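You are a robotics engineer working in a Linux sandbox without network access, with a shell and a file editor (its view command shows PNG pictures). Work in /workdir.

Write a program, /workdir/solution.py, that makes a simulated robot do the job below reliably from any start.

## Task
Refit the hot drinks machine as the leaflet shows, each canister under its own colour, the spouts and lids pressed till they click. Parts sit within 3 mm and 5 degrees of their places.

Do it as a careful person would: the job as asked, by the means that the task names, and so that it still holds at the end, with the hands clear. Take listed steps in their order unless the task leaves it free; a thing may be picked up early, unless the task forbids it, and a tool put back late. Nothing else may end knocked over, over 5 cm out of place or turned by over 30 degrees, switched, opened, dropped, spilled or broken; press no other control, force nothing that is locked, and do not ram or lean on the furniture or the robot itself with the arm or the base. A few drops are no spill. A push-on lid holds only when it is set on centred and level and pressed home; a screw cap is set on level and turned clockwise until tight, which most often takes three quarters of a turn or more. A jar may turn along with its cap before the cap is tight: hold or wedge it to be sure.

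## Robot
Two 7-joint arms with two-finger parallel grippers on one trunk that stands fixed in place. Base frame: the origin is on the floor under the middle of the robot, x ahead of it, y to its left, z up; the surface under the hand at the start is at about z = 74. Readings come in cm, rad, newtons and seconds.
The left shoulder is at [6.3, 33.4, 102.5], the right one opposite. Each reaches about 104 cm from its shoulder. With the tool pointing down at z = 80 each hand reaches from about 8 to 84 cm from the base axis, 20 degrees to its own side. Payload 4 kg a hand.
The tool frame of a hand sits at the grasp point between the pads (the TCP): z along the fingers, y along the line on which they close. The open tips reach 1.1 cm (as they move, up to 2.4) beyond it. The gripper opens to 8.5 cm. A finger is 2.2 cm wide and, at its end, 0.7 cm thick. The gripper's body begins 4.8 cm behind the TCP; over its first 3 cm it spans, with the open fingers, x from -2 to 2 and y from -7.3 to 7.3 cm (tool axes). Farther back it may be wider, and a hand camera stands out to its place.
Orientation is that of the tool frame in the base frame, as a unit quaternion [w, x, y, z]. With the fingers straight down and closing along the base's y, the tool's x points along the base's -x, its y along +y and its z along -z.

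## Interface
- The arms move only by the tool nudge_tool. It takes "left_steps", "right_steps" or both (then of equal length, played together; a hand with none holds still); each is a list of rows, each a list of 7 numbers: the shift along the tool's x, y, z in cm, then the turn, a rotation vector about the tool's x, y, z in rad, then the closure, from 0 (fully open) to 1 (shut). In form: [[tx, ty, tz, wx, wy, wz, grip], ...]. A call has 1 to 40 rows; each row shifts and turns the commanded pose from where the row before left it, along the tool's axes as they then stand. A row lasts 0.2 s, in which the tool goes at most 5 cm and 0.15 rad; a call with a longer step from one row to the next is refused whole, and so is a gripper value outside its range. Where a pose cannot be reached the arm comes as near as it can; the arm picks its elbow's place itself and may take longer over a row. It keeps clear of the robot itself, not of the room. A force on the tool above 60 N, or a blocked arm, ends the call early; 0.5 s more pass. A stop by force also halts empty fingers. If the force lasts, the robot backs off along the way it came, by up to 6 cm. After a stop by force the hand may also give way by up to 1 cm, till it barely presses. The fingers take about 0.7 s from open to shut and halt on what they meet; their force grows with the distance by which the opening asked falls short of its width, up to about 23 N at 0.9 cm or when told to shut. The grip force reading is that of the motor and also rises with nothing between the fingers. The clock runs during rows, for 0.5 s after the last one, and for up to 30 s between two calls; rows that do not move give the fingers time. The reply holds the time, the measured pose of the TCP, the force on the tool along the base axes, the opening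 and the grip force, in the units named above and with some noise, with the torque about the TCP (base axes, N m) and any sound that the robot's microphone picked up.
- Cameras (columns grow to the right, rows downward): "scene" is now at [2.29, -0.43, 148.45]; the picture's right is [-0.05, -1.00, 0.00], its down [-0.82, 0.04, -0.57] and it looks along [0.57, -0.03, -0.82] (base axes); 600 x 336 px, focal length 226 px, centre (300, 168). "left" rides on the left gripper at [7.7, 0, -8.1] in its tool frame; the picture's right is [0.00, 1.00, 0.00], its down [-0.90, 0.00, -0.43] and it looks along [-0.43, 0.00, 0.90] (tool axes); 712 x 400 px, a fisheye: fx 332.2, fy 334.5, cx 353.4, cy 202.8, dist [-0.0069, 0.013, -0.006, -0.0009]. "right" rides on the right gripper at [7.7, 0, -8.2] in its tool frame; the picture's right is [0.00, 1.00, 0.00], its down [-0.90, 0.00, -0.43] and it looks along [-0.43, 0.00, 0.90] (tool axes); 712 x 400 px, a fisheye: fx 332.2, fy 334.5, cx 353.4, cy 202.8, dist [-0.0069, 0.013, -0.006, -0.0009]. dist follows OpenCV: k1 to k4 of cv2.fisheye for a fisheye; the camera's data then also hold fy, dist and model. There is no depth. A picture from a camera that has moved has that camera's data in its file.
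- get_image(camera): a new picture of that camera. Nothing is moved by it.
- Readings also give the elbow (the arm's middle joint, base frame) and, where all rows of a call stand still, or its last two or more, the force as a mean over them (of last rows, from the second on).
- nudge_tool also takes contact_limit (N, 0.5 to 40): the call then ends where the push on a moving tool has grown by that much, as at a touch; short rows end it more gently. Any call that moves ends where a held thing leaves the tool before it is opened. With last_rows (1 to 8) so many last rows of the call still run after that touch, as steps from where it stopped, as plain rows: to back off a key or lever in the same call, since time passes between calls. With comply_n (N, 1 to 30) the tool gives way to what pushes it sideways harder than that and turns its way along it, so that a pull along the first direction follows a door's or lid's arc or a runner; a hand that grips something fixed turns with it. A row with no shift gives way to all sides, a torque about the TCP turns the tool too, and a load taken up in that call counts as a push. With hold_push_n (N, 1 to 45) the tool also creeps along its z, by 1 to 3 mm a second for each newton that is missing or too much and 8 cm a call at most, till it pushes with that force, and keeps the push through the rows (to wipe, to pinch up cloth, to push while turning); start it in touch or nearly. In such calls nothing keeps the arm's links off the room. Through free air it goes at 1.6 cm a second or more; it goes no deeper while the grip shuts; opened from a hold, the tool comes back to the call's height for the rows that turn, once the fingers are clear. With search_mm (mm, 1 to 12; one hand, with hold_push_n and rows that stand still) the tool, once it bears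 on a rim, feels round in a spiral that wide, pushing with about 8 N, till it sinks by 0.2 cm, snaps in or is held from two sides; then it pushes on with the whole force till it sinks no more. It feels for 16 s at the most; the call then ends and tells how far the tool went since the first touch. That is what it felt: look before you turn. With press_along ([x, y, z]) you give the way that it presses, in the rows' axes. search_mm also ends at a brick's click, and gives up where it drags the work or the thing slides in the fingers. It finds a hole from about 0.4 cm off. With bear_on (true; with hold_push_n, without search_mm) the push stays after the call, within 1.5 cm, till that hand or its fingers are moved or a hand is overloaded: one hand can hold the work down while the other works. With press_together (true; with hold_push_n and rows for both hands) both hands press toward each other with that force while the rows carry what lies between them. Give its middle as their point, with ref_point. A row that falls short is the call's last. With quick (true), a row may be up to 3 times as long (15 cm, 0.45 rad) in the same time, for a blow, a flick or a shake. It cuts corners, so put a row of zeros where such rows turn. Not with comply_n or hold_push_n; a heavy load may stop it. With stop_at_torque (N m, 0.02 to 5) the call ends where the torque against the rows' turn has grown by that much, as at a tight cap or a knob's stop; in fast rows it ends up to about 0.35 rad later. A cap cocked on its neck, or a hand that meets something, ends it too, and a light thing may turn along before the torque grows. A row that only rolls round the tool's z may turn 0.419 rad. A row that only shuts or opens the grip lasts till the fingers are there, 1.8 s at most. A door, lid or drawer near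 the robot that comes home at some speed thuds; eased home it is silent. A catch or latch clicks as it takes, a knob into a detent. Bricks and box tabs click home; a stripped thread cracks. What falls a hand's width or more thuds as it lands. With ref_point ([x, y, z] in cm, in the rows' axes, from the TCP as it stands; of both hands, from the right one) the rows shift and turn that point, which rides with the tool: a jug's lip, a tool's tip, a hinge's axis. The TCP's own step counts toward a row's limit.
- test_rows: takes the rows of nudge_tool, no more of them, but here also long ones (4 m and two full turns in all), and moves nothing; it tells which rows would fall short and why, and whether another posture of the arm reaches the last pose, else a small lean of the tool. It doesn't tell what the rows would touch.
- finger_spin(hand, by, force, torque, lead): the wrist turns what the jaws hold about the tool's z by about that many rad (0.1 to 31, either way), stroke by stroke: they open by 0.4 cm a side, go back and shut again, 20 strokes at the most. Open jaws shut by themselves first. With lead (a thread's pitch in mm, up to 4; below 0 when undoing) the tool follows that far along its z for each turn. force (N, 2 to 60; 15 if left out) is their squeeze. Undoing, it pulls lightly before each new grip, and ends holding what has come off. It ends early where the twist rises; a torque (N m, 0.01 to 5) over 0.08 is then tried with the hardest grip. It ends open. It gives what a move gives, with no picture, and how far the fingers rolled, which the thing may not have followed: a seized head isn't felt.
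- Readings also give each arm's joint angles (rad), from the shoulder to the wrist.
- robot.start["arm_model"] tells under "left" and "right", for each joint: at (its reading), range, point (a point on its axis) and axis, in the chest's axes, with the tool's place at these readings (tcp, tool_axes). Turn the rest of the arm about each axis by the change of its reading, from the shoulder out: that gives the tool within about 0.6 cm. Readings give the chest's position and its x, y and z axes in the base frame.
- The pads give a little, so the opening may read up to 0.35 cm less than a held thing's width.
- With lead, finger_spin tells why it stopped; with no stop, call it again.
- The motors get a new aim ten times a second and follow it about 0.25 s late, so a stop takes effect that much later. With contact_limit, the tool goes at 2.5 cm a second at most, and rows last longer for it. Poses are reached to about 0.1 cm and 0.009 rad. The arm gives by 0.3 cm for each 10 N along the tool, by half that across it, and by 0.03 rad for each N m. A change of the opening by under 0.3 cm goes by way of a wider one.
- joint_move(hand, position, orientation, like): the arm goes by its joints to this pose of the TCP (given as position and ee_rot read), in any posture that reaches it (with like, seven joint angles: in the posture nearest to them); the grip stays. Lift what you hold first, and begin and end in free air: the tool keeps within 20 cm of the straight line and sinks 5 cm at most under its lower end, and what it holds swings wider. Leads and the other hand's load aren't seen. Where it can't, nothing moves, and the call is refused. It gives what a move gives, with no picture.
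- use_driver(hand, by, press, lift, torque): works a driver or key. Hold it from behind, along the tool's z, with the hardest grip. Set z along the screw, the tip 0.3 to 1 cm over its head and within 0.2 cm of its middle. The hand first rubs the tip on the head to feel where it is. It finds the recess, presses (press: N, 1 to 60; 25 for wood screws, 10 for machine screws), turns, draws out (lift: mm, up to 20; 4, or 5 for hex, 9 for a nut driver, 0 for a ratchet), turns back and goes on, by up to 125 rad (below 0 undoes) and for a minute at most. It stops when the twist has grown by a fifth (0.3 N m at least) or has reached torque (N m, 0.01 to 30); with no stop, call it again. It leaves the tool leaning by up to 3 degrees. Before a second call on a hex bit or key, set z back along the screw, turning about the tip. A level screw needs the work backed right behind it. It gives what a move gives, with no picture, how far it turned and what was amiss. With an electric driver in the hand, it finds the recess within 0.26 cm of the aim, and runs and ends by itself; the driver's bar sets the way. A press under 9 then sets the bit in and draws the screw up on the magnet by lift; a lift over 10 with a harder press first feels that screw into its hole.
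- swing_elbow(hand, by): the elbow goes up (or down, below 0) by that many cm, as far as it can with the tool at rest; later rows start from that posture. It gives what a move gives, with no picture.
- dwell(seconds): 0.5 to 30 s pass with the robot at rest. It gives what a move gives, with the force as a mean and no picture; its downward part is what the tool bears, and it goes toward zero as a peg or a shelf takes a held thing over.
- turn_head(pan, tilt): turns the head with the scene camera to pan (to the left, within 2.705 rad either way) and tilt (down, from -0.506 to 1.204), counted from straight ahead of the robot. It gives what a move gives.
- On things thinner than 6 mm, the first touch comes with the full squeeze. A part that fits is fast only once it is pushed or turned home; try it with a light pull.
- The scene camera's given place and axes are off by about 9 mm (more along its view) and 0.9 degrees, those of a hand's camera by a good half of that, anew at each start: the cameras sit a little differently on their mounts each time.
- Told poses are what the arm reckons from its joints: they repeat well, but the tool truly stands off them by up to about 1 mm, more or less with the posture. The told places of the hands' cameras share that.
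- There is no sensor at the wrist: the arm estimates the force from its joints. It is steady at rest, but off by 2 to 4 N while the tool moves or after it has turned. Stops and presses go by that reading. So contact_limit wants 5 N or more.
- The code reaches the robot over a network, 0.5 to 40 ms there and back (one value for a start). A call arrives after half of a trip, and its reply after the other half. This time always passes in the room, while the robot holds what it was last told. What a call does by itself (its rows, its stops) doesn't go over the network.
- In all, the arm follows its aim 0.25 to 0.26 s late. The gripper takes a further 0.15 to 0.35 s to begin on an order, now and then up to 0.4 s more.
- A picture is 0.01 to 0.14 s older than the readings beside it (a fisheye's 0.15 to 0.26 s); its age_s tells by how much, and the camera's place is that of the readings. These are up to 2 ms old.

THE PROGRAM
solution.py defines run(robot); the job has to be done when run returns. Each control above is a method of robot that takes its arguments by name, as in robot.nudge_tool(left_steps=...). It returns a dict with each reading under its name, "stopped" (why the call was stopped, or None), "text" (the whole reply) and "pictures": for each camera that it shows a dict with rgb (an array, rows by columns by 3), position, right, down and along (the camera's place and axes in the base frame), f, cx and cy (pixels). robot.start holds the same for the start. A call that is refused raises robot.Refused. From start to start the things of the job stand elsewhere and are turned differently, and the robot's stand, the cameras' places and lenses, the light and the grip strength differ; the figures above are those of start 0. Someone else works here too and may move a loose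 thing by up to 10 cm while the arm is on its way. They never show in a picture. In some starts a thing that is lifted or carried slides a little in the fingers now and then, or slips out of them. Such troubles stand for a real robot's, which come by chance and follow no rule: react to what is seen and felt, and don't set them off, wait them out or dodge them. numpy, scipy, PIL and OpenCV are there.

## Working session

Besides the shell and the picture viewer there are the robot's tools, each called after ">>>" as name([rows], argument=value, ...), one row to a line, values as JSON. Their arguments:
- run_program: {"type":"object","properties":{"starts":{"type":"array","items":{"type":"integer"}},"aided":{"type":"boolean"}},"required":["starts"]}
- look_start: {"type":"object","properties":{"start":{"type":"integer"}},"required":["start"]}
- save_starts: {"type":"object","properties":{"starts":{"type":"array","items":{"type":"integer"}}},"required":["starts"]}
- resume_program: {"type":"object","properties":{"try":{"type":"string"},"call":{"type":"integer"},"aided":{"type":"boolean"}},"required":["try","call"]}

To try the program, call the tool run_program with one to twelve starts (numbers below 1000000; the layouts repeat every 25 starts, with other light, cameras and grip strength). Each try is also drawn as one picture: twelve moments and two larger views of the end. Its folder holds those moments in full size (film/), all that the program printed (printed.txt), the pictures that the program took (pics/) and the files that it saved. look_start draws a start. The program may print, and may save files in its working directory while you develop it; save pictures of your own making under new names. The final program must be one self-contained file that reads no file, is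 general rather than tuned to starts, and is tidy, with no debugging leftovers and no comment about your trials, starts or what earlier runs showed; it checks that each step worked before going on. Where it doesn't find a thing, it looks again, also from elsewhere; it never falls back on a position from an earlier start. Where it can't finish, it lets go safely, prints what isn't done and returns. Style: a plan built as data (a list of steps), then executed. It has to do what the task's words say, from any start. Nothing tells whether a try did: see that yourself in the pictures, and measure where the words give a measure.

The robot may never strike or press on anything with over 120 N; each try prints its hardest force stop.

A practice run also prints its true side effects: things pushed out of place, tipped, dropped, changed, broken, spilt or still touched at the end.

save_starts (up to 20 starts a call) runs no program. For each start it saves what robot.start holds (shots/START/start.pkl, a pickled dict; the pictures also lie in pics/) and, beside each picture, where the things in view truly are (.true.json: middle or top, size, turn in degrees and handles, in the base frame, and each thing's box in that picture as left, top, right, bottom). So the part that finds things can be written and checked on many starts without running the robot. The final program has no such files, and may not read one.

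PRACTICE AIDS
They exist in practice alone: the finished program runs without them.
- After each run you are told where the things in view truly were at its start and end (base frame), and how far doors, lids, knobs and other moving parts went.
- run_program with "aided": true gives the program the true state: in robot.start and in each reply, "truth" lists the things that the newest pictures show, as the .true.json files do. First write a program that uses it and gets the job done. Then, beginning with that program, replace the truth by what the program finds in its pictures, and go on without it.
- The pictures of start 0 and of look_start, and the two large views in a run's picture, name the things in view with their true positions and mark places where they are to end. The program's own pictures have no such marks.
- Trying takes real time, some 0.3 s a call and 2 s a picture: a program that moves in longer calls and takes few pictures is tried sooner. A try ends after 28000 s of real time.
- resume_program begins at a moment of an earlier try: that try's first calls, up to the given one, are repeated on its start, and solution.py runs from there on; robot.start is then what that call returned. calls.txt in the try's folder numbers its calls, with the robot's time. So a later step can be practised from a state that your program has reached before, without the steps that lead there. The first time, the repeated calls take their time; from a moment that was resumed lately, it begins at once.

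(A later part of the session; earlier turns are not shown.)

```bash
cd /workdir; cat src/c_*.py src/d_*.py
```

```text
# ---------------------------------------------------------------- pictures

# Weights of the relative steps in red, green and blue that mark the way into each paint.
PAINTS = {"black": (-0.2, -0.35, -0.15), "shade": (-0.9, -1.0, -0.3), "case": (0.6, 1.0, 0.4),
          "blue": (-0.8, 0.0, 0.8), "yellow": (0.4, 0.4, -0.8), "red": (1.0, -0.7, -0.3),
          "green": (-1.0, 1.5, -0.5), "teal": (-1.0, 0.5, 0.5), "steel": (0.6, 1.0, 0.4),
          "powder": (0.9, 0.0, -0.9)}
EITHER_WAY = ("case", "steel")


class View:
    """A picture of a hand's fisheye camera, with the pose and opening of that hand."""

    def __init__(self, picture, hand, tool, opening):
        self.hand, self.tool, self.opening = hand, tool, opening
        self.rgb = cv2.GaussianBlur(np.asarray(picture["rgb"], np.uint8), (0, 0), 0.6)
        axes = np.array([picture["right"], picture["down"], picture["along"]], float).T
        self.told = shift(*picture["position"])
        self.told[:3, :3] = Rotation.from_matrix(axes).as_matrix()
        self.pose = self.told
        self.focal = np.array([picture["f"], picture["fy"]], float)
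        self.centre = np.array([picture["cx"], picture["cy"]], float) - 0.5
        self.distortion = np.r_[np.array(picture["dist"], float)[::-1], 1.0]

    def pixels(self, local):
        """Where points given in the camera's axes show."""
        radius = np.hypot(local[..., 0], local[..., 1]) + 1e-9
        angle = np.minimum(np.arctan2(radius, local[..., 2]), 1.5)
        scale = angle * np.polyval(self.distortion, angle ** 2) / radius
        return self.centre + self.focal * local[..., :2] * scale[..., None]

    def project(self, points):
        return self.pixels(apply(inverse(self.pose), points))

    def rays(self):
        """The directions in which every fourth pixel of every fourth row looks."""
        rows, columns = np.mgrid[:self.rgb.shape[0]:4, :self.rgb.shape[1]:4]
        flat = (np.dstack([columns, rows]) - self.centre) / self.focal
        angle = np.linalg.norm(flat, axis=-1, keepdims=True)
        return np.dstack([unit(flat) * np.sin(angle), np.cos(angle)]) @ self.pose[:3, :3].T

    def shows(self, pixels, border=6):
        size = np.array(self.rgb.shape[1::-1])
        return (((pixels > border) & (pixels < size - 1 - border)).all(-1)
                & (np.linalg.norm((pixels - self.centre) / self.focal, axis=-1) < 0.98))

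    def colours(self, pixels):
        flat = pixels.reshape(len(pixels), -1, 2).astype(np.float32)
        values = cv2.remap(self.rgb, flat, None, cv2.INTER_LINEAR, borderMode=cv2.BORDER_REPLICATE)
        return values.reshape(pixels.shape[:-1] + (3,)).astype(np.float32)

    def fingers(self):
        return gripper(round(self.opening, 1)), self.tool


class Outline:
    """The points of a shape's edges that a view should show, in the shape's own frame."""

    def __init__(self, solids, pose, view, others=()):
        self.view = view
        eye = apply(inverse(pose), view.pose[:3, 3])
        found = []
        for number, solid in enumerate(solids):
            if solid.paint not in PAINTS:
                continue
            rays = unit(solid.points - eye)
            facing = np.einsum("nfk,nk->nf", solid.faces, rays) < 0
            keep = facing.sum(1) == 1
            if solid.paint == "case":
                keep = facing.any(1) & (solid.points[:, 2] > 0.05)
                for other in solids:
                    keep &= (other is solid) | (other.gap(solid.points) > 0.05)
            outward = unit(np.cross(solid.tangents, rays))
            outward *= np.where((outward * solid.faces.sum(1)).sum(1) < 0, -1, 1)[:, None]
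            found.append((solid.points[keep], solid.tangents[keep], outward[keep],
                          np.full(keep.sum(), solid.paint, "U8"), np.c_[np.full(keep.sum(), number), np.flatnonzero(keep)]))
        points, tangents, outward, paints, ids = map(np.concatenate, zip(*found))
        reach = np.linalg.norm(points - eye, axis=1)
        aside = outward * (1.6 * reach / view.focal[0])[:, None]
        rays = unit(np.r_[points - aside, points + aside] - eye) @ pose[:3, :3].T
        depth, met = first_hit([(solids, pose), view.fingers(), *others], view.pose[:3, 3], rays)
        (inner_depth, outer_depth), (inner, outer) = depth.reshape(2, -1), met.reshape(2, -1)
        keep = (inner == paints) & (outer_depth > reach - 0.6) & view.shows(view.project(apply(pose, points)))
        keep &= np.where(paints == "case", inner_depth > reach - 0.6, outer != paints)
        self.points, self.tangents, self.outward, self.ids = points[keep], tangents[keep], outward[keep], ids[keep]
        self.weights = np.array([PAINTS[paint] for paint in paints[keep]], np.float32).reshape(-1, 3)
        self.either_way = np.isin(paints[keep], EITHER_WAY)

    def steps(self, to_camera, reach):
        """Pixels, their outward normals, and the strength of an edge at each offset along those."""
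        pixels, ahead, beside = (self.view.pixels(apply(to_camera, self.points + 0.05 * step))
                                 for step in (0, self.tangents, self.outward))
        along = unit(ahead - pixels)
        normals = along[:, ::-1] * (1, -1)
        normals *= np.where((normals * (beside - pixels)).sum(1) < 0, -1, 1)[:, None]
        offsets = np.arange(-reach - 1, reach + 2)[:, None, None]
        spots = (pixels[:, None, None] + offsets * normals[:, None, None]
                 + np.array([-2, -0.7, 0.7, 2])[:, None] * along[:, None, None])
        profile = self.view.colours(spots).mean(2)
        level = (profile.max(1) + profile.min(1)) / 2 + 12
        strength = np.einsum("nlc,nc->nl", profile[:, :-2] - profile[:, 2:], self.weights / level)
        return pixels, normals, np.where(self.either_way[:, None], abs(strength), strength)

    def match(self, to_camera, width):
        """Pixels, normals, the offset to the most likely edge, and its strength."""
        reach = int(2.2 * width) + 2
        pixels, normals, strength = self.steps(to_camera, reach)
        before, middle, after = strength[:, :-2], strength[:, 1:-1], strength[:, 2:]
        offsets = np.arange(1 - reach, reach) + np.clip(
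            (after - before) / (2 * (2 * middle - before - after) + 1e-6), -0.5, 0.5)
        peaks = np.where((middle >= before) & (middle > after) & (middle > 0.05), middle, 0)
        best = np.arange(len(pixels)), (np.minimum(peaks, 0.5) * np.exp(-0.5 * (offsets / width) ** 2)).argmax(1)
        return pixels, normals, offsets[best], peaks[best]


def fit(outlines, to_camera, spreads, widths, values):
    """The parameters with which to_camera(view, parameters) lays the outlines on the pictures' edges."""
    spreads = np.asarray(spreads, float)
    nudges = np.diag(spreads * 1e-3)
    outlines = [outline for outline in outlines if len(outline.points)]
    for width in widths if outlines else ():
        slopes, offsets, weights = [], [], []
        for outline in outlines:
            view = outline.view
            pixels, normals, offset, strength = outline.match(to_camera(view, values), width)
            moved = np.array([view.pixels(apply(to_camera(view, values + nudge), outline.points)) for nudge in nudges])
            slopes.append(((moved - pixels) * normals).sum(2).T / nudges.diagonal())
            offsets.append(offset)
            weights.append(np.minimum(strength / 0.25, 1))
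        slopes, offsets, weights = map(np.concatenate, (slopes, offsets, weights))
        step = np.zeros(len(spreads))
        for scale in np.array([1.0, 0.6, 0.4, 0.3]) * width + 0.2:
            trust = weights / (1 + ((offsets - slopes @ step) / scale) ** 2) ** 1.5 / max(1.0, width / 2) ** 2 / 4
            information = (slopes.T * trust) @ slopes + np.diag(spreads ** -2.0)
            step = np.linalg.solve(information, (slopes.T * trust) @ offsets - values / spreads ** 2)
        values = values + step
    return values


def support(outlines, pose):
    """The share of the outlines' points that lie on an edge of their kind, and the number of points."""
    hits = [np.zeros(0)]
    for outline in outlines:
        if len(outline.points):
            _, _, offset, strength = outline.match(inverse(outline.view.pose) @ pose, 1.5)
            hits.append(np.minimum(strength / 0.1, 1) * np.exp(-0.5 * (offset / 1.3) ** 4))
    hits = np.concatenate(hits)
    return hits.sum() / (len(hits) + 5), len(hits)


def refine(solids, pose, views, spreads, widths, others=(), frame=None):
    """A shape's pose fitted to the views, with its support; spreads bound the shift and turn in the frame."""
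    spreads = np.asarray(spreads, float)
    frame = shift(*pose[:3, 3]) if frame is None else frame
    free, start = np.flatnonzero(spreads), inverse(frame) @ pose

    def placed(values):
        change = np.zeros(6)
        change[free] = values
        return frame @ twist(change) @ start

    values = np.zeros(len(free))
    for stage in widths:
        outlines = [Outline(solids, pose, view, others) for view in views]
        values = fit(outlines, lambda view, values: inverse(view.pose) @ placed(values), spreads[free], stage, values)
        pose = placed(values)
    return (pose, *support(outlines, pose))


# ---------------------------------------------------------------- coarse search

CELL = 0.4


def ramp(values, low, high):
    return np.clip((values - low) / (high - low), 0, 1)


def cues(view, table):
    """For each paint, how much each pixel looks like it, judged against the table top's colour."""
    rgb = view.rgb.astype(np.float32) + 6
    sample = rgb[::4, ::4][table]
    sample = sample[sample.sum(1) >= np.median(sample.sum(1))]
    red, green, blue = np.log(rgb / np.median(sample, 0)).transpose(2, 0, 1)
    light = (red + green + blue) / 3
    plain = ramp(abs(red - blue) + abs(2 * green - red - blue), 0.75, 0.45)
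    return {"black": ramp(light, -0.4, -0.8) * plain,
            "steel": ramp(blue - red, 0.02, 0.1) * ramp(light, -0.8, -0.6) * plain,
            "shade": (ramp(blue - red, 0.0, 0.08) + ramp(light, -0.1, -0.35)) / 2 * ramp(light, -1.2, -0.9) * plain,
            "blue": ramp(blue - red, 0.4, 0.7) * ramp(blue - green, 0.15, 0.3),
            "yellow": ramp(green - blue, 0.3, 0.55),
            "red": ramp(red - green, 0.35, 0.6) * ramp(green - blue, 0.2, 0.05),
            "green": ramp(green - red, 0.15, 0.35) * ramp(green - blue, -0.05, 0.05),
            "teal": ramp(green - red, 0.2, 0.4) * ramp(abs(green - blue), 0.3, 0.2),
            "powder": ramp(red - blue, 0.12, 0.28) * ramp(red - green, 0.06, 0.14) * ramp(green - blue, 0.45, 0.3)}


def stencil(solids, pose, paints):
    """What a shape shows from above: for each paint and height, weights inside (+) and around (-) it."""
    corners = apply(pose, np.concatenate([solid.corners for solid in solids if solid.paint in paints]))
    half = int((np.hypot(*corners[:, :2].T).max() + 1.6) / CELL)
    grid = (np.mgrid[-half:half + 1, -half:half + 1].reshape(2, -1).T) * CELL
    depth, met = first_hit([(solids, pose)], np.array([0, 0, 5000.0]), unit(np.c_[grid, np.full(len(grid), -5000)]))
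    height, met = (5000 - depth).reshape(2 * half + 1, -1), met.reshape(2 * half + 1, -1)
    layers = []
    for paint in paints:
        inside = met == paint
        if inside.any():
            away, nearest = ndimage.distance_transform_edt(~inside, CELL, return_indices=True)
            around = (away > 0.45) & (away < 1.4)
            level = np.round(height[tuple(nearest)] - 0.2)
            weights = (inside / inside.sum() - around / around.sum()) / len(paints)
            layers += [(paint, z, np.float32(weights * (level == z))) for z in np.unique(level[inside])]
    return layers


class Chart:
    """A stretch of the table, with the paints that the views show at any height over it."""

    def __init__(self, views, xs, ys, table, bodies=()):
        self.views, self.table, self.layers = [], table, {}
        self.grid = np.stack(np.meshgrid(np.arange(*xs, CELL), np.arange(*ys, CELL), indexing="ij"), -1)
        for view in views:
            rays = view.rays()
            depth = first_hit([view.fingers(), *bodies], view.pose[:3, 3], rays.reshape(-1, 3))[0]
            depth = ndimage.minimum_filter(depth.reshape(rays.shape[:2]), 3)
            bare = np.isinf(depth) & (rays[..., 2] < -0.6) & (rays @ view.pose[:3, 2] > 0.6)
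            if bare.sum() > 200:
                self.views.append((view, cues(view, bare), np.float32(np.minimum(depth, 999))))

    def layer(self, paint, height):
        if height not in self.layers:
            points = np.dstack([self.grid, np.full(self.grid.shape[:2], self.table + height)])
            sums, total = {}, np.full(points.shape[:2], 1e-3)
            for view, maps, depth in self.views:
                pixels, way = np.float32(view.project(points)), points - view.pose[:3, 3]
                reach = np.linalg.norm(way, axis=-1)
                free = cv2.remap(depth, pixels / 4, None, cv2.INTER_NEAREST) > reach - 1
                weight = view.shows(pixels) * free * (way[..., 2] / reach) ** 6 * (40 / reach)
                total += weight
                for name, cue in maps.items():
                    sums[name] = sums.get(name, 0) + weight * cv2.remap(cue, pixels, None, cv2.INTER_LINEAR)
            self.layers[height] = {name: np.float32(value / total) for name, value in sums.items()}
        return self.layers[height].get(paint, np.zeros(self.grid.shape[:2], np.float32))

    def search(self, layers, yaws, count):
        """The places and turns at which the stencil fits best, as (score, pose on the table)."""
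        scores = []
        for yaw in yaws:
            score = 0
            for paint, height, weights in layers:
                middle = (len(weights) - 1) / 2
                turned = cv2.warpAffine(weights, cv2.getRotationMatrix2D((middle, middle), yaw, 1), weights.shape)
                score = score + cv2.filter2D(self.layer(paint, height), -1, turned, borderType=cv2.BORDER_CONSTANT)
            scores.append(score)
        best, which = np.max(scores, 0), np.argmax(scores, 0)
        peaks = np.argwhere((best == ndimage.maximum_filter(best, 11)) & (best > 0.1))
        peaks = sorted(map(tuple, peaks), key=lambda peak: -best[peak])[:count]
        return [(best[peak], shift(*self.grid[peak], self.table) @ turn("z", yaws[which[peak]])) for peak in peaks]
# ---------------------------------------------------------------- the arms' joints

class Arm:
    """Kinematics of one arm, for many postures at once."""

    def __init__(self, start, hand):
        model = start["arm_model"][hand]
        chest = shift(*start["chest position"])
        chest[:3, :3] = np.array(start["chest axes"]).T
        self.zero = np.array(model["at"])
        self.low, self.high = np.array(model["range"]).T
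        self.points = apply(chest, model["point"])
        self.axes = unit(np.array(model["axis"])) @ chest[:3, :3].T
        self.tool = shift(*model["tcp"])
        self.tool[:3, :3] = Rotation.from_matrix(np.array(model["tool_axes"]).T).as_matrix()
        self.tool = chest @ self.tool
        self.side = 1 if hand == "left" else -1

    def forward(self, joints):
        """Tool poses, and a point on each joint's axis with that axis."""
        joints = np.atleast_2d(joints)
        pose = np.tile(np.eye(4), (len(joints), 1, 1))
        points, axes = [], []
        for point, axis, angle in zip(self.points, self.axes, (joints - self.zero).T):
            points.append(pose[:, :3, :3] @ point + pose[:, :3, 3])
            axes.append(pose[:, :3, :3] @ axis)
            cross = np.cross(np.eye(3), axis)
            step = np.tile(np.eye(4), (len(joints), 1, 1))
            step[:, :3, :3] += np.sin(angle)[:, None, None] * cross + (1 - np.cos(angle))[:, None, None] * (cross @ cross)
            step[:, :3, 3] = point - step[:, :3, :3] @ point
            pose = pose @ step
        return pose @ self.tool, np.stack(points, 1), np.stack(axes, 1)

    def solve(self, poses, seeds, rounds, margin, ease=np.ones(7)):
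        """The postures next to the seeds that give the poses, and which of them do."""
        poses = np.reshape(poses, (-1, 4, 4))
        low, high = self.low + margin, self.high - margin
        joints = np.clip(np.broadcast_to(seeds, (len(poses), 7)), low, high)
        for _ in range(rounds):
            tools, points, axes = self.forward(joints)
            error = np.c_[(poses[:, :3, 3] - tools[:, :3, 3]) / 30,
                          Rotation.from_matrix(poses[:, :3, :3] @ tools[:, :3, :3].transpose(0, 2, 1)).as_rotvec()]
            size = np.linalg.norm(error, axis=1)
            if size.max() < 1e-3:
                break
            slopes = np.concatenate([np.cross(axes, tools[:, None, :3, 3] - points) / 30, axes], 2) * ease[:, None]
            for _ in range(2):
                step = ease * (slopes @ np.linalg.solve(slopes.transpose(0, 2, 1) @ slopes + 2e-3 * np.eye(6),
                                                        error[..., None]))[..., 0]
                slopes = slopes * ~(((joints >= high) & (step > 0)) | ((joints <= low) & (step < 0)))[..., None]
            joints = np.clip(joints + step / np.maximum(1, abs(step).max(1, keepdims=True) / 0.4), low, high)
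        return joints, size < 3e-3

    def track(self, poses, joints):
        """The postures that the arm passes through along the poses; None if it can't follow them."""
        postures = []
        for pose in poses:
            (joints,), (reached,) = self.solve(pose, joints, 8, 0.02)
            if not reached or joints[3] < 0.25:
                return None
            postures.append(joints)
        return np.array(postures)

    def wrist(self, poses):
        """The way from the shoulder to the wrist."""
        return poses[..., :3, 3] - 31 * poses[..., :3, 2] - self.points[1]

    def within_reach(self, poses):
        return abs(np.linalg.norm(self.wrist(poses), axis=-1) - 48.7) < 24.2

    def bearing(self, poses):
        wrists = self.wrist(poses)
        return np.degrees(np.arctan2(wrists[..., 1], wrists[..., 0]))

    def roll(self, poses, joints=None):
        """How far the tool is wound from the middle of its range; given a posture, on that one's side."""
        roll = wrap(heading_of(poses) - self.bearing(poses) + 180)
        if joints is not None:
            now = -self.side * np.degrees(joints[6] + joints[4] * np.cos(joints[5]))
            roll = now + wrap(roll - now)
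        return roll

    def guess(self, poses, joints=None):
        """Postures with the elbow up for the poses, and which of them reach."""
        poses = np.reshape(poses, (-1, 4, 4))
        seeds = np.tile([0, 0.4, 0, 1.5, 0, 1.2, 0], (len(poses), 1))
        seeds[:, [0, 6]] = -self.side * np.radians(np.c_[self.bearing(poses), self.roll(poses, joints)])
        postures, reached = self.solve(poses, seeds, 30, 0.07, np.array([1, 1, 0.35, 1, 1, 1, 1]))
        return postures, reached & (postures[:, 3] > 0.3)

    def links(self, joints):
        """Balls along the arm from its foot to the wrist, for each posture."""
        points = self.forward(joints)[1]
        ends = [points[:, 1] - (0, 0, 28), points[:, 1], points[:, 3], points[:, 5]]
        spots = np.stack([a + (b - a) * share for a, b in zip(ends, ends[1:]) for share in np.arange(1, 8) / 7], 1)
        return np.dstack([spots, np.full(spots.shape[:2], 6.0)])


class Trouble(Exception):
    """Something didn't go as planned."""


class Slid(Exception):
    """The held part has moved in the fingers."""


class Hand:
    """One arm with its gripper and camera: its last readings, and the calls that move it."""

    def __init__(self, robot, name):
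        self.robot, self.name, self.arm = robot, name, Arm(robot.start, name)
        self.closure, self.mount, self.clicked = 0.0, np.zeros(6), False
        self.load, self.grasp = None, None
        self.read(robot.start)

    def read(self, reply):
        self.pose = shift(*reply[self.name + "_position"])
        self.pose[:3, :3] = Rotation.from_quat(np.roll(reply[self.name + "_ee_rot"], -1)).as_matrix()
        self.joints = np.array(reply[self.name + "_joint angles"])
        self.opening = reply[self.name + "_grip_width"]
        self.force = np.array(reply[self.name + "_force"])
        self.clicked |= any(word in str(reply.get("heard")) for word in ("snap", "click"))
        return reply.get("stopped")

    def rows(self, poses):
        return [[*untwist(inverse(a) @ b).tolist(), self.closure] for a, b in zip([self.pose, *poses], poses)]

    def follow(self, poses, rest=2, **guards):
        """Goes through the poses and comes to rest; returns why it stopped early, if it did."""
        rows = self.rows(list(poses)) + [[0.0] * 6 + [self.closure]] * rest
        for first in range(0, len(rows), 40):
            stopped = self.read(self.robot.nudge_tool(**{self.name + "_steps": rows[first:first + 40]}, **guards))
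            if stopped:
                return stopped
        return None

    def glide(self, goal, corners=(), stride=0.5, limit=7):
        """Goes slowly to a near pose, and stops at a touch; returns why it stopped, if it did."""
        return self.follow(sweep(self.pose, goal, corners, stride=stride), contact_limit=limit)

    def feel(self, force, way, **search):
        """Presses that way (in the base's axes) with the force."""
        return self.follow([], 5, hold_push_n=force, press_along=(way @ self.pose[:3, :3]).tolist(), **search)

    def balls(self):
        """The hand and its load, in the tool frame."""
        balls = hand_balls(round(self.opening, 1))
        return np.r_[balls, carried(self.load.kind.balls, inverse(self.grasp.tool))[0]] if self.load else balls

    def carrying(self):
        return [(self.load.kind.solids, self.pose @ inverse(self.grasp.tool))] if self.load else []

    def can_follow(self, poses):
        sparse = list(poses)[::-1][::1 + len(poses) // 40][::-1]
        return "fall short" not in self.robot.test_rows(**{self.name + "_steps": self.rows(sparse)})["text"]

    def set_jaws(self, opening):
        closure = float(np.clip(1 - opening / WIDEST, 0, 1))
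        if closure != self.closure:
            self.closure = closure
            self.follow([], 1)

    def take_posture(self, joints):
        pose = self.arm.forward(joints)[0][0]
        self.read(self.robot.joint_move(hand=self.name, position=pose[:3, 3].tolist(), like=list(joints),
                                        orientation=np.roll(Rotation.from_matrix(pose[:3, :3]).as_quat(), 1).tolist()))

    def view(self, reply=None):
        picture = (reply or self.robot.get_image(camera=self.name))["pictures"][self.name]
        view = View(picture, self.name, self.pose, self.opening)
        view.pose = view.told @ twist(self.mount)
        return view


def sweep(start, goal, corners=(), spin=None, stride=4.0):
    """Poses from start to goal by way of the corners, turning about the vertical by spin degrees."""
    spin = wrap(heading_of(goal) - heading_of(start)) if spin is None else spin
    rest = untwist(inverse(turn("z", spin) @ start) @ goal)[3:]
    points = np.array([start[:3, 3], *corners, goal[:3, 3]])
    lengths = np.linalg.norm(np.diff(points, axis=0), axis=1)
    shares = np.linalg.norm(np.diff(points[:, :2], axis=0), axis=1)
    shares[len(shares) // 2] += 1e-3
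    shares /= shares.sum()
    angle = np.radians(abs(spin)) + np.linalg.norm(rest)
    counts = np.ceil(np.maximum(lengths / stride, shares * angle / min(0.13, stride / 20))).astype(int)
    marks = np.concatenate([leg + np.arange(1, count + 1) / count for leg, count in enumerate(np.maximum(counts, 1))])
    done = np.interp(marks, range(len(points)), np.r_[0, shares.cumsum()])[:, None]
    poses = np.tile(np.eye(4), (len(marks), 1, 1))
    poses[:, :3, :3] = (Rotation.from_rotvec(done * (0, 0, np.radians(spin))).as_matrix() @ start[:3, :3]
                        @ Rotation.from_rotvec(done * rest).as_matrix())
    poses[:, :3, 3] = np.array([np.interp(marks, range(len(points)), column) for column in points.T]).T
    return poses
```

```bash
cd /workdir; cat src/e_*.py src/f_*.py src/g_*.py
```

```text
# ---------------------------------------------------------------- what stands where

@dataclass(eq=False)
class Part:
    kind: Kind
    pose: np.ndarray = None  # None while it is held or not found
    step: object = None  # the step that it has completed


class World:
    """The machine and the parts as last seen."""

    def __init__(self, hands, kinds):
        self.hands, self.machine, self.sightings = hands, None, []
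        self.parts = [Part(kind) for kind in kinds]
        self.worktop = None  # the stretch of the table that is known to bear things

    def other(self, hand):
        return self.hands[1 - self.hands.index(hand)]

    @property
    def loose(self):
        return [part for part in self.parts if part.pose is not None and part.step is None]

    @property
    def table(self):
        return self.machine[2, 3]

    def bodies(self, *without):
        """The machine and the parts that are neither held nor lost, as (solids, pose)."""
        return [(MACHINE, self.machine)] + [(part.kind.solids, part.pose) for part in self.parts
                                            if part.pose is not None and part not in without]

    def find_machine(self, view):
        chart = Chart([view], (25, 90), (-80, 80), TABLE)
        for _, guess in chart.search(stencil(MACHINE, np.eye(4), ("black",)), np.arange(-42, 43, 6), 4):
            pose, share, count = refine(MACHINE, guess, [view], (1, 1, 1, 0.015, 0.015, 0.05),
                                        ((10, 7, 5), (4, 3, 2, 1.5)))
            if share > 0.65 and count > 80:
                self.machine = shift(*pose[:3, 3]) @ turn("z", yaw_of(pose))
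                return True
        return False

    def calibrate(self, view):
        """Adds a sighting of the machine, and finds its pose and the cameras' mounts from all so far."""
        pose, share, count = refine(MACHINE, self.machine, [view], (1, 1, 1, 0.012, 0.012, 0.02),
                                    ((14, 10, 7), (5, 4, 3), (2, 1.5, 1.5)))
        note("calibrate", view.hand, round(share, 2), count, np.round(untwist(inverse(self.machine) @ pose), 3))  # dev
        if share < 0.65 or count < 60:
            return
        centre = shift(2, 0, 12)
        self.sightings.append((view, inverse(view.pose) @ pose @ centre))

        def unpack(values):
            return shift(*values[:3]) @ turn("z", values[3]), dict(zip(HANDS, values[4:].reshape(2, 6)))

        def misfit(values):
            machine, mounts = unpack(values)
            errors = [untwist(inverse(machine @ centre) @ seen.told @ twist(mounts[seen.hand]) @ local)
                      / np.repeat([0.06, 0.003], 3) / max(1, np.linalg.norm(local[:3, 3]) / 30)
                      for seen, local in self.sightings]
            return np.r_[np.concatenate(errors), values[4:] / np.tile([0.5, 0.5, 0.9, 0.01, 0.01, 0.01], 2),
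                         (values[2] - TABLE) / 0.3]

        first = np.r_[self.machine[:3, 3], yaw_of(self.machine), np.concatenate([hand.mount for hand in self.hands])]
        self.machine, mounts = unpack(optimize.least_squares(misfit, first, loss="soft_l1", f_scale=2, x_scale="jac").x)
        for hand in self.hands:
            hand.mount = mounts[hand.name]

    def correct(self, views):
        """Gives earlier views the mounts as now known."""
        for view in views:
            view.pose = view.told @ twist(self.hands[HANDS.index(view.hand)].mount)

    def has_room(self, kind, pose, *without):
        """Whether a part could be there without lying in another thing."""
        nests = [part for part in self.parts if {part.kind, kind} == {SPOUT, HOLDER}]
        return clearance(carried(kind.balls, pose), self.bodies(*without, *nests))[0] > -0.5

    def settle(self, kind, pose, views, *without):
        """The pose, near the given one, of a part that rests on something level; with its support."""
        spreads = (0.6, 0.6, 0.3 * (kind is SPOUT), 0, 0, 0.12 * (len(kind.yaws(pose)) > 1))
        guesses = [pose, pose @ turn("z", 180)] if kind in (TEA, COFFEE) else [pose]
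        fits = [refine(kind.solids, guess, views, spreads, ((8, 6), (4, 3, 2, 1.5)), self.bodies(*without))
                for guess in guesses]
        return max(fits, key=lambda found: found[1] + 0.02 * (found is fits[0]))

    def find_parts(self, parts, views, middle, reach):
        """Looks for the parts on the table within reach (x, y) of the middle, and notes where they are."""
        for _ in range(2):
            missing = [part for part in parts if part.pose is None]
            if not missing:
                return
            chart = Chart(views, *np.c_[middle[:2] - reach, middle[:2] + reach], self.table, self.bodies())
            found = []
            for kind in dict.fromkeys(part.kind for part in missing):
                for rest in kind.rests:
                    peaks = chart.search(stencil(kind.solids, rest, kind.paints), kind.yaws(rest), 12)
                    guesses = [pose @ rest for score, pose in peaks
                               if score > 0.22 and self.has_room(kind, pose @ rest)]
                    found += [(kind, *self.settle(kind, guess, views)) for guess in guesses[:5]]
            for kind, pose, share, count in sorted(found, key=lambda fit: -fit[2]):
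                part = next((part for part in missing if part.kind is kind and part.pose is None), None)
                if part and share > 0.62 + 4 / max(count, 1) and self.has_room(kind, pose):
                    part.pose = pose
                    note("found", kind.name, np.round(pose[:3, 3], 2), round(yaw_of(pose)), round(pose[2, 2], 1), round(share, 2), count)  # dev
            if all(part.pose is None for part in missing):
                return
# ---------------------------------------------------------------- ways through the room

class Pilot:
    """Finds viewpoints and free ways for the hands."""

    def __init__(self, world):
        self.world = world

    def obstacles(self, *without):
        unseen = [(UNSEEN, self.world.machine)] if self.world.worktop is None else []
        return [(ROOM, self.world.machine), *self.world.bodies(*without), *unseen]

    def arm_is_clear(self, hand, postures, poses, obstacles, other=None):
        """Whether the links stay off the room, and the arm off its own foot and the other arm."""
        links = hand.arm.links(postures)
        bulk = np.array([(0, 0, -2, 5), (0, 0, -8, 7.5), (6, 0, -12, 5), (2, 0, -17, 7), (0, 0, -24, 5.5)], float)
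        ours = np.concatenate([links[:, 7:], carried(bulk, poses)], 1)
        pairs = [(ours[:, 13:], links[0, :7])]
        if other:
            pairs.append((ours, np.r_[other.arm.links(other.joints)[0], carried(bulk, other.pose)[0]]))
        for moving, still in pairs:
            gaps = np.linalg.norm(moving[:, :, None, :3] - still[:, :3], axis=-1) - moving[..., 3:] - still[:, 3]
            if gaps.min() < 1:
                return False
        return clearance(links[:, 7:], obstacles).min() > 0.5

    def detours(self, start, goal):
        """Corners of ways between two places that rise, cross (in front of the machine if need be) and sink."""
        machine, table = self.world.machine, self.world.table
        a, b = start[:3, 3], goal[:3, 3]
        top = max(a[2], b[2])
        ways = [(0 if min(a[2], b[2]) > table + 16 or np.linalg.norm(a - b) < 9 else 45, [])]
        for level in {max(top, table + height) for height in (18, 25, 33, 41, 49, 56)}:
            ends = apply(inverse(machine), [a, b])
            middles = [[ends.mean(0)]] + [[(min(x, ends[k, 0]), ends[k, 1], 0) for k in which]
                                          for x in (-3, -15) for which in ((0,), (1,), (0, 1))]
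            for middle, rise, sink in itertools.product(middles, (1, 0.3, 0), (1, 0.3, 0)):
                corners = [(*a[:2], a[2] + rise * (level - a[2])),
                           *[(*point[:2], level) for point in apply(machine, middle)],
                           (*b[:2], b[2] + sink * (level - b[2]))]
                low = [(1 - share) * max(0, table + 18 - end[2]) for share, end in ((rise, a), (sink, b))]
                ways.append((1.5 * sum(low), corners))
        found = {}
        for penalty, corners in ways:
            points = np.array([a, *corners, b])
            legs = np.linalg.norm(np.diff(points, axis=0), axis=1)
            corners = points[1:-1][(legs[:-1] > 0.5) & (np.linalg.norm(points[1:-1] - b, axis=1) > 0.5)]
            found.setdefault(corners.round().tobytes(), (penalty + legs.sum(), corners))
        return [corners for _, corners in sorted(found.values(), key=lambda way: way[0])]

    def routes(self, hand, start, joints, goal, balls, obstacles, other=None):
        """Free ways from start to goal, each with the posture in which it ends."""
        roll = hand.arm.roll(start, joints) - wrap(hand.arm.bearing(goal) - hand.arm.bearing(start))
        spins = wrap(heading_of(goal) - heading_of(start)) + np.array([-360, 0, 360])
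        spins = sorted(spins[abs(roll + spins) < 215], key=lambda spin: abs(spin) + 15 * max(0, abs(roll + spin) - 175))
        ends = clearance(carried(balls, [start, goal]), obstacles)
        ways = self.detours(start, goal)
        for wanted in (2.5, 1.0):
            failures = dict.fromkeys(spins, 0)
            for corners, spin in itertools.product(ways, spins):
                if failures[spin] > 5:
                    continue
                poses = sweep(start, goal, corners, spin)
                if not hand.arm.within_reach(poses).all():
                    continue
                away = np.linalg.norm(poses[:, None, :3, 3] - [start[:3, 3], goal[:3, 3]], axis=-1)
                needed = np.minimum(wanted, (ends + 0.2 * np.maximum(0, away - 5)).min(1)) - 0.15
                if all((clearance(carried(balls, poses[part]), obstacles, wanted) >= needed[part]).all()
                       for part in (np.s_[2::4], np.s_[::4], np.s_[1::2])):
                    postures = hand.arm.track(poses, joints)
                    if postures is not None and self.arm_is_clear(hand, postures, poses, obstacles, other):
                        yield poses, postures[-1]
                    failures[spin] += 1

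    def better_posture(self, hand, balls, obstacles):
        """The posture with the elbow up, if the arm has wandered far from it and has room to go back."""
        (best,), (reached,) = hand.arm.guess(hand.pose, hand.joints)
        if reached and abs(hand.joints[2]) > abs(best[2]) + 0.5:
            postures = np.linspace(hand.joints, best, 12)
            poses = hand.arm.forward(postures)[0]
            gaps = clearance(carried(balls, poses), obstacles)
            if gaps.min() > 2 and self.arm_is_clear(hand, postures, poses, obstacles, self.world.other(hand)):
                return best
        return None

    def reachable(self, hand, poses, obstacles):
        """Which of the poses the arm can take, clear of everything."""
        poses = np.array(poses)
        postures, good = hand.arm.guess(poses)
        for k in np.flatnonzero(good):
            good[k] = self.arm_is_clear(hand, postures[k:k + 1], poses[k:k + 1], obstacles[:2])
        return good

    def viewpoints(self, hand, eye, target, heading):
        """Poses that show the target, those closest to the wished-for eye and heading first."""
        inward = unit(np.r_[hand.arm.points[1, :2] - eye[:2], 0])
        wishes = []
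        for pull, rise, swing, lean in itertools.product((0, 8, 16, 26, 38), (0, 10), (0, -25, 25), (-20, 0, 20, 40)):
            pose = shift(*eye + pull * inward + (0, 0, rise)) @ pointing(heading + swing, lean) @ shift(*-CAMERA)
            x, y, z = apply(inverse(pose), target) - CAMERA
            off_centre = np.hypot((np.degrees(np.arctan2(-x, z)) - 20) / 14, np.degrees(np.arctan2(y, z)) / 24)
            if off_centre < 2:
                wishes.append((pull / 10 + rise / 8 + abs(swing) / 25 + abs(lean) / 60 + off_centre ** 2, pose))
        poses = np.array([pose for _, pose in sorted(wishes, key=lambda wish: wish[0])]).reshape(-1, 4, 4)
        obstacles = self.obstacles()
        for batch in np.array_split(poses, len(poses) // 12 + 1) if len(poses) else ():
            free = clearance(carried(hand_balls(WIDEST), batch), obstacles) > 2.5
            yield from batch[free & self.reachable(hand, batch, obstacles)]
# ---------------------------------------------------------------- grasps and moves

LEANS = (0, 8, 16, 24, 32, 40, 48, 58, 70, 90, 110, 122, 135, 148, 164, 180)
BITES = (2.0, 1.4, 1.05, 0.75, 0.5, 0.25, 0.0)  # how far the fingertips reach past the point between the pads
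LIFT = ((0, 0, 6), (0, 0, 1.5))
HOVER = 7.0


@dataclass(eq=False)
class Grasp:
    tool: np.ndarray  # the TCP in the part's frame
    point: tuple  # the point between the pads
    width: float
    cost: float = 0.0


@dataclass(eq=False)
class Stance:
    """A hand at a part that stands somewhere."""

    hand: Hand
    grasp: Grasp
    tool: np.ndarray
    way: np.ndarray  # poses of the tool by which the part comes in, the outermost first
    opening: float  # of the jaws when they come or go
    joints: np.ndarray  # at the outermost pose
    cost: float

    @property
    def part(self):
        return self.tool @ inverse(self.grasp.tool)


@dataclass(eq=False)
class Move:
    part: Part
    pick: Stance
    place: Stance
    final: bool = True

    @property
    def cost(self):
        return self.pick.cost + self.place.cost + self.pick.grasp.cost


@functools.lru_cache(maxsize=None)
def grasps(kind):
    """All the ways to hold a part of that kind."""
    found = []
    for grip in kind.grips:
        (low, high), options = grip.heights, []
        face = np.array([(x, 0, z) for x in np.linspace(-1, 1, 21) * grip.half_length for z in np.arange(low, high, 0.05)])
        for lean, bite in itertools.product(sorted({wrap(way * lean) for lean in LEANS for way in (1, -1)}), BITES):
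            level = high - 0.5 if abs(lean) <= 90 else low + 0.3
            tips = shift(0, 0, level) @ pointing(0, lean) @ shift(0, 0, bite)
            across, _, along = apply(inverse(tips), face).T
            covered = face[(abs(across) < 1.1) & (along < 0), 2]
            cover = np.ptp(covered) if len(covered) else 0
            cost = grip.dislike + 2 * max(0, 1.5 - cover) ** 2 + 0.2 * (BITES[0] - bite)
            for flip in ((0, 180) if kind.folds == 1 or grip.x else (0,)) if cover > 0.5 else ():
                tool = shift(grip.x) @ turn("z", grip.heading + flip) @ tips @ shift(0, 0, -fingertip(grip.width))
                options.append(Grasp(tool, (grip.x, 0, level), grip.width, cost))
        gaps = clearance(carried(hand_balls(round(grip.width + 0.7, 1)), [grasp.tool for grasp in options]),
                         [(kind.solids, np.eye(4))])
        found += [grasp for grasp, gap in zip(options, gaps) if gap > 0.16]
    return found


def lean_cost(pose, grasp):
    lean = np.degrees(np.arccos(np.clip(-(pose @ grasp.tool)[2, 2], -1, 1)))
    return lean / 60 + (lean / 50) ** 4 if lean < 72 else np.inf


def posture_cost(arm, joints):
    """Dislike of joints near their ends, a stretched elbow and a straight wrist."""
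    slack = np.minimum(joints - arm.low, arm.high - joints).min(-1)
    return (4 * np.maximum(0, 0.3 - slack) + 3 * np.maximum(0, 0.7 - joints[..., 3])
            + 3 * np.maximum(0, 0.35 - abs(joints[..., 5])) + 0.3 * abs(joints[..., 2]))


class Planner(Pilot):
    """Chooses which hand takes which part how, and where to."""

    def __init__(self, world):
        super().__init__(world)
        self.failures, self.known = [], {}

    def ease(self, kind, grasp, tools, way, obstacles):
        """For each pose of the hand at a part: the dislike of how tight it is there, and how wide to open."""
        width, offsets = round(grasp.width, 1), np.array([shift(*offset) for offset in way])
        costs, openings = np.full(len(tools), np.inf), np.zeros(len(tools))
        shut = hand_balls(width)
        for k in np.flatnonzero(clearance(carried(shut[::6], tools), obstacles, 0.2) > 0.1):
            path = np.concatenate([offsets, (offsets[:-1] + offsets[1:]) / 2, [np.eye(4)]]) @ tools[k]
            if clearance(carried(shut, path), obstacles, 0.2).min() < 0.1:
                continue
            back = tools[k] @ np.array([shift(0, 0, -depth) for depth in (0, 1.5, 3.5, HOVER)])
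            for play, dislike in ((2.0, 0), (1.1, 0.4)) if width else ((0, 0),):
                balls = hand_balls(round(min(width + play, WIDEST), 1))
                bulk = clearance(carried(balls[balls[:, 3] > 0], back), obstacles, 1.2).min()
                pads = clearance(carried(balls[balls[:, 3] == 0], back), obstacles, 0.5).min()
                own = clearance(carried(balls, grasp.tool), [(kind.solids, np.eye(4))], 0.3)[0] if width else 1
                cost = dislike + 1.2 * (1.2 - bulk) + 1.5 * (0.5 - pads)
                if min(bulk, pads, own) > 0.15 and cost < costs[k]:
                    costs[k], openings[k] = cost, width + play
                    if cost < 0.4:
                        break
        return costs, openings

    def stances(self, kind, pose, grasp, way, obstacles, hands):
        """For each of the hands that can hold the part so at that pose, its best stance."""
        way = np.array(way, float) @ self.world.machine[:3, :3].T
        tools = pose @ kind.symmetries @ grasp.tool
        tools = tools[(tools[:, 2, 2] < -0.3) & np.any([hand.arm.within_reach(tools) for hand in hands], 0)]
        costs, openings = self.ease(kind, grasp, tools, way, obstacles)
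        tools, openings, costs = (values[np.isfinite(costs)] for values in (tools, openings, costs))
        costs = costs + [lean_cost(tool @ inverse(grasp.tool), grasp) + abs(heading_of(tool)) / 400 for tool in tools]
        best = {}
        for hand in hands if len(tools) else ():
            poses = np.stack([shift(*way[0]) @ tools, tools, tools @ shift(0, 0, -HOVER)], 1)
            joints, reached = hand.arm.guess(poses)
            joints, reached = joints.reshape(-1, 3, 7), reached.reshape(-1, 3)
            total = costs + posture_cost(hand.arm, joints).max(1) + np.maximum(0, -hand.arm.side * tools[:, 1, 3]) / 60
            total += [sum(1.5 for name, tool in self.failures if name == hand.name
                          and np.all(np.array(apart(tool, each)) < (1.5, 12))) for each in tools]
            good = reached.all(1) & (np.ptp(joints, axis=1).max(1) < 1.2)
            for k in sorted(np.flatnonzero(good), key=total.__getitem__):
                if self.arm_is_clear(hand, joints[k], poses[k], obstacles):
                    best[hand] = Stance(hand, grasp, tools[k], np.array([shift(*offset) for offset in way]) @ tools[k],
                                        openings[k], joints[k, 0], total[k])
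                    break
        return best

    def stances_of(self, part, pose, grasp, way):
        """The stances at a part as if it stood at the pose, remembered while one plan is made."""
        key = part, pose.tobytes(), grasp, way
            self.known[key] = self.stances(part.kind, pose, grasp, way, self.obstacles(part), self.world.hands)

    def transfer(self, part, start, way_out, goal, way_in):
        """The best move of a part from the start to the goal in one grasp, if there is one."""
        kind, best = part.kind, None
        floors = {grasp: grasp.cost + sum(min(lean_cost(pose @ symmetry, grasp) for symmetry in kind.symmetries[::3])
                                          for pose in (start, goal)) for grasp in grasps(kind)}
        for grasp in sorted(floors, key=floors.get):
            if floors[grasp] + 0.9 > (best.cost if best else 9):
                break
            for hand, pick in self.stances_of(part, start, grasp, way_out).items():
                place = self.stances_of(part, goal, grasp, way_in).get(hand)
                if place and Move(part, pick, place).cost < (best.cost if best else 9):
                    balls = np.r_[hand_balls(round(grasp.width, 1)), carried(kind.balls, inverse(grasp.tool))[0]]
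                    if next(self.routes(hand, pick.way[0], pick.joints, place.way[0], balls, self.obstacles(part)), None):
                        best = Move(part, pick, place)
        return best

    def spots(self, part, near, shunned=()):
        """Poses at which the part could be put down with room around it, the handiest first."""
        world, kind = self.world, part.kind
        grid = apply(world.machine, np.c_[np.mgrid[-24:24:2.5, -50:50:2.5].reshape(2, -1).T, np.zeros(800)])
        grid = grid[(grid[:, :2] @ world.worktop[:, :2].T + world.worktop[:, 2]).max(1) < -1]
        for point in shunned:
            grid = grid[np.linalg.norm(grid[:, :2] - point[:2], axis=1) > 17]
        columns = np.dstack([grid[:, None] + [(0, 0, 0.2), (0, 0, 1.5), (0, 0, 11.5)], np.zeros((len(grid), 3))])
        room = clearance(columns, world.bodies(part) + [(ROOM[1:], world.machine)], 20)
        room -= np.hypot(*kind.balls[:, :2].T).max()
        costs = np.linalg.norm(grid[:, :2] - near[:2], axis=1) / 20 + np.maximum(0, 7 - room) / 1.5
        chosen = []
        for k in np.argsort(costs):
            if room[k] > 1 and len(chosen) < 6 and all(np.linalg.norm(grid[k] - spot) > 9 for spot in chosen):
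                chosen.append(grid[k])
                for rest in kind.rests[:2]:
                    for yaw in kind.yaws(rest)[::6]:
                        yield shift(*grid[k]) @ turn("z", yaw + yaw_of(world.machine)) @ rest

    def put_aside(self, part, way_out, step=None, shunned=()):
        """The best move of a part to a free spot; given a step, to one from which it can be fitted."""
        world, options = self.world, []
        near = (part.pose[:3, 3] + world.machine[:3, 3]) / 2 - (10, 0, 0) if step else part.pose[:3, 3]
        for spot in self.spots(part, near, shunned):
            first = self.transfer(part, part.pose, way_out, spot, LIFT)
            second = first and step and self.transfer(part, spot, LIFT, step.goal(world), step.way)
            if first and (second or not step):
                first.final = False
                options.append((first.cost + (second.cost if second else 0), first))
                if len(options) == 4:
                    break
        return min(options, key=lambda option: option[0], default=(np.inf, None))

    def can_hold(self, part, pose, way, without=()):
        """Whether the part has room at the pose, and some hand can hold it there."""
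        others = [(other.kind.solids, other.pose) for other in self.world.loose if other not in (part, *without)]
        if pose is not part.pose:
            path = [pose @ shift(*offset) for offset in (*way, (0, 0, 0))]
            if clearance(carried(part.kind.balls, path), others).min() < 0.2:
                return False
        return any(self.stances(part.kind, pose, grasp, way, self.obstacles(part, *without), self.world.hands)
                   for grasp in sorted(grasps(part.kind), key=lambda grasp: lean_cost(pose, grasp) + grasp.cost))

    def is_free(self, part, tool, opening):
        """Whether the open hand can go to that pose at a part without meeting anything else."""
        path = tool @ np.array([shift(0, 0, -depth) for depth in (0, 1.5, 3.5)])
        return clearance(carried(hand_balls(round(min(opening, WIDEST), 1)), path), self.obstacles(part)).min() > -0.05

    def is_hemmed_in(self, hand):
        return clearance(carried(hand.balls(), hand.pose), self.obstacles())[0] < 1

    def restance(self, hand, pose, way):
        """The stance at which the hand sets down its load as it holds it now."""
        return self.stances(hand.load.kind, pose, hand.grasp, way, self.obstacles(), [hand]).get(hand)

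    def pusher(self, part, step):
        """The stance at which shut fingers have pushed a part home by its front."""
        front, options = part.kind.balls[:, 0].min(), []
        way = ((-step.slides - 3.5, 0, 5), (-step.slides - 2, 0, 0.3), (-step.slides - 1.2, 0, 0))
        for lean in (20, 28, 36, 44):
            tips = shift(front - 1.1 * np.cos(np.radians(lean)), 0, 1.5) @ pointing(0, lean)
            push = Grasp(tips @ shift(0, 0, -fingertip(0)), (front, 0, 1.5), 0)
            options += self.stances(part.kind, step.home(self.world), push, way, self.obstacles(part), self.world.hands).values()
        if not options:
            raise Trouble(f"no way to push the {part.kind.name} home")
        return min(options, key=lambda stance: stance.cost)

    def plan(self, parts, step):
        """The next move toward a step: a part to its seat, to a better place first, or a neighbour out of the way."""
        world, goal, self.known = self.world, step.goal(self.world), {}
        ways = {part: step.way if apart(part.pose, goal)[0] < 4 else LIFT for part in parts}
        free = [part for part in parts if self.can_hold(part, goal, step.way)
                and self.can_hold(part, part.pose, ways[part])]
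        direct = [self.transfer(part, part.pose, ways[part], goal, step.way) for part in free]
        options = [(move.cost, move) for move in direct if move]
        if all(cost > 5.5 for cost, _ in options):
            options += [self.put_aside(part, ways[part], step) for part in free]
        cost, move = min(options, key=lambda option: option[0], default=(np.inf, None))
        if move:
            return move
        for part, (pose, way) in ((part, end) for part in parts for end in ((goal, step.way), (part.pose, ways[part]))):
            others = sorted((other for other in world.loose if other is not part and other.kind.grips),
                            key=lambda other: clearance(carried(part.kind.balls, pose), [(other.kind.solids, other.pose)], 30))
            count = next((count for count in range(4) if self.can_hold(part, pose, way, others[:count])), 0)
            if count:
                cost, move = self.put_aside(others[count - 1], LIFT, shunned=(goal[:3, 3], part.pose[:3, 3]))
                if move:
                    return move
        raise Trouble(f"no way to take the {step.kind.name} to its place")
```

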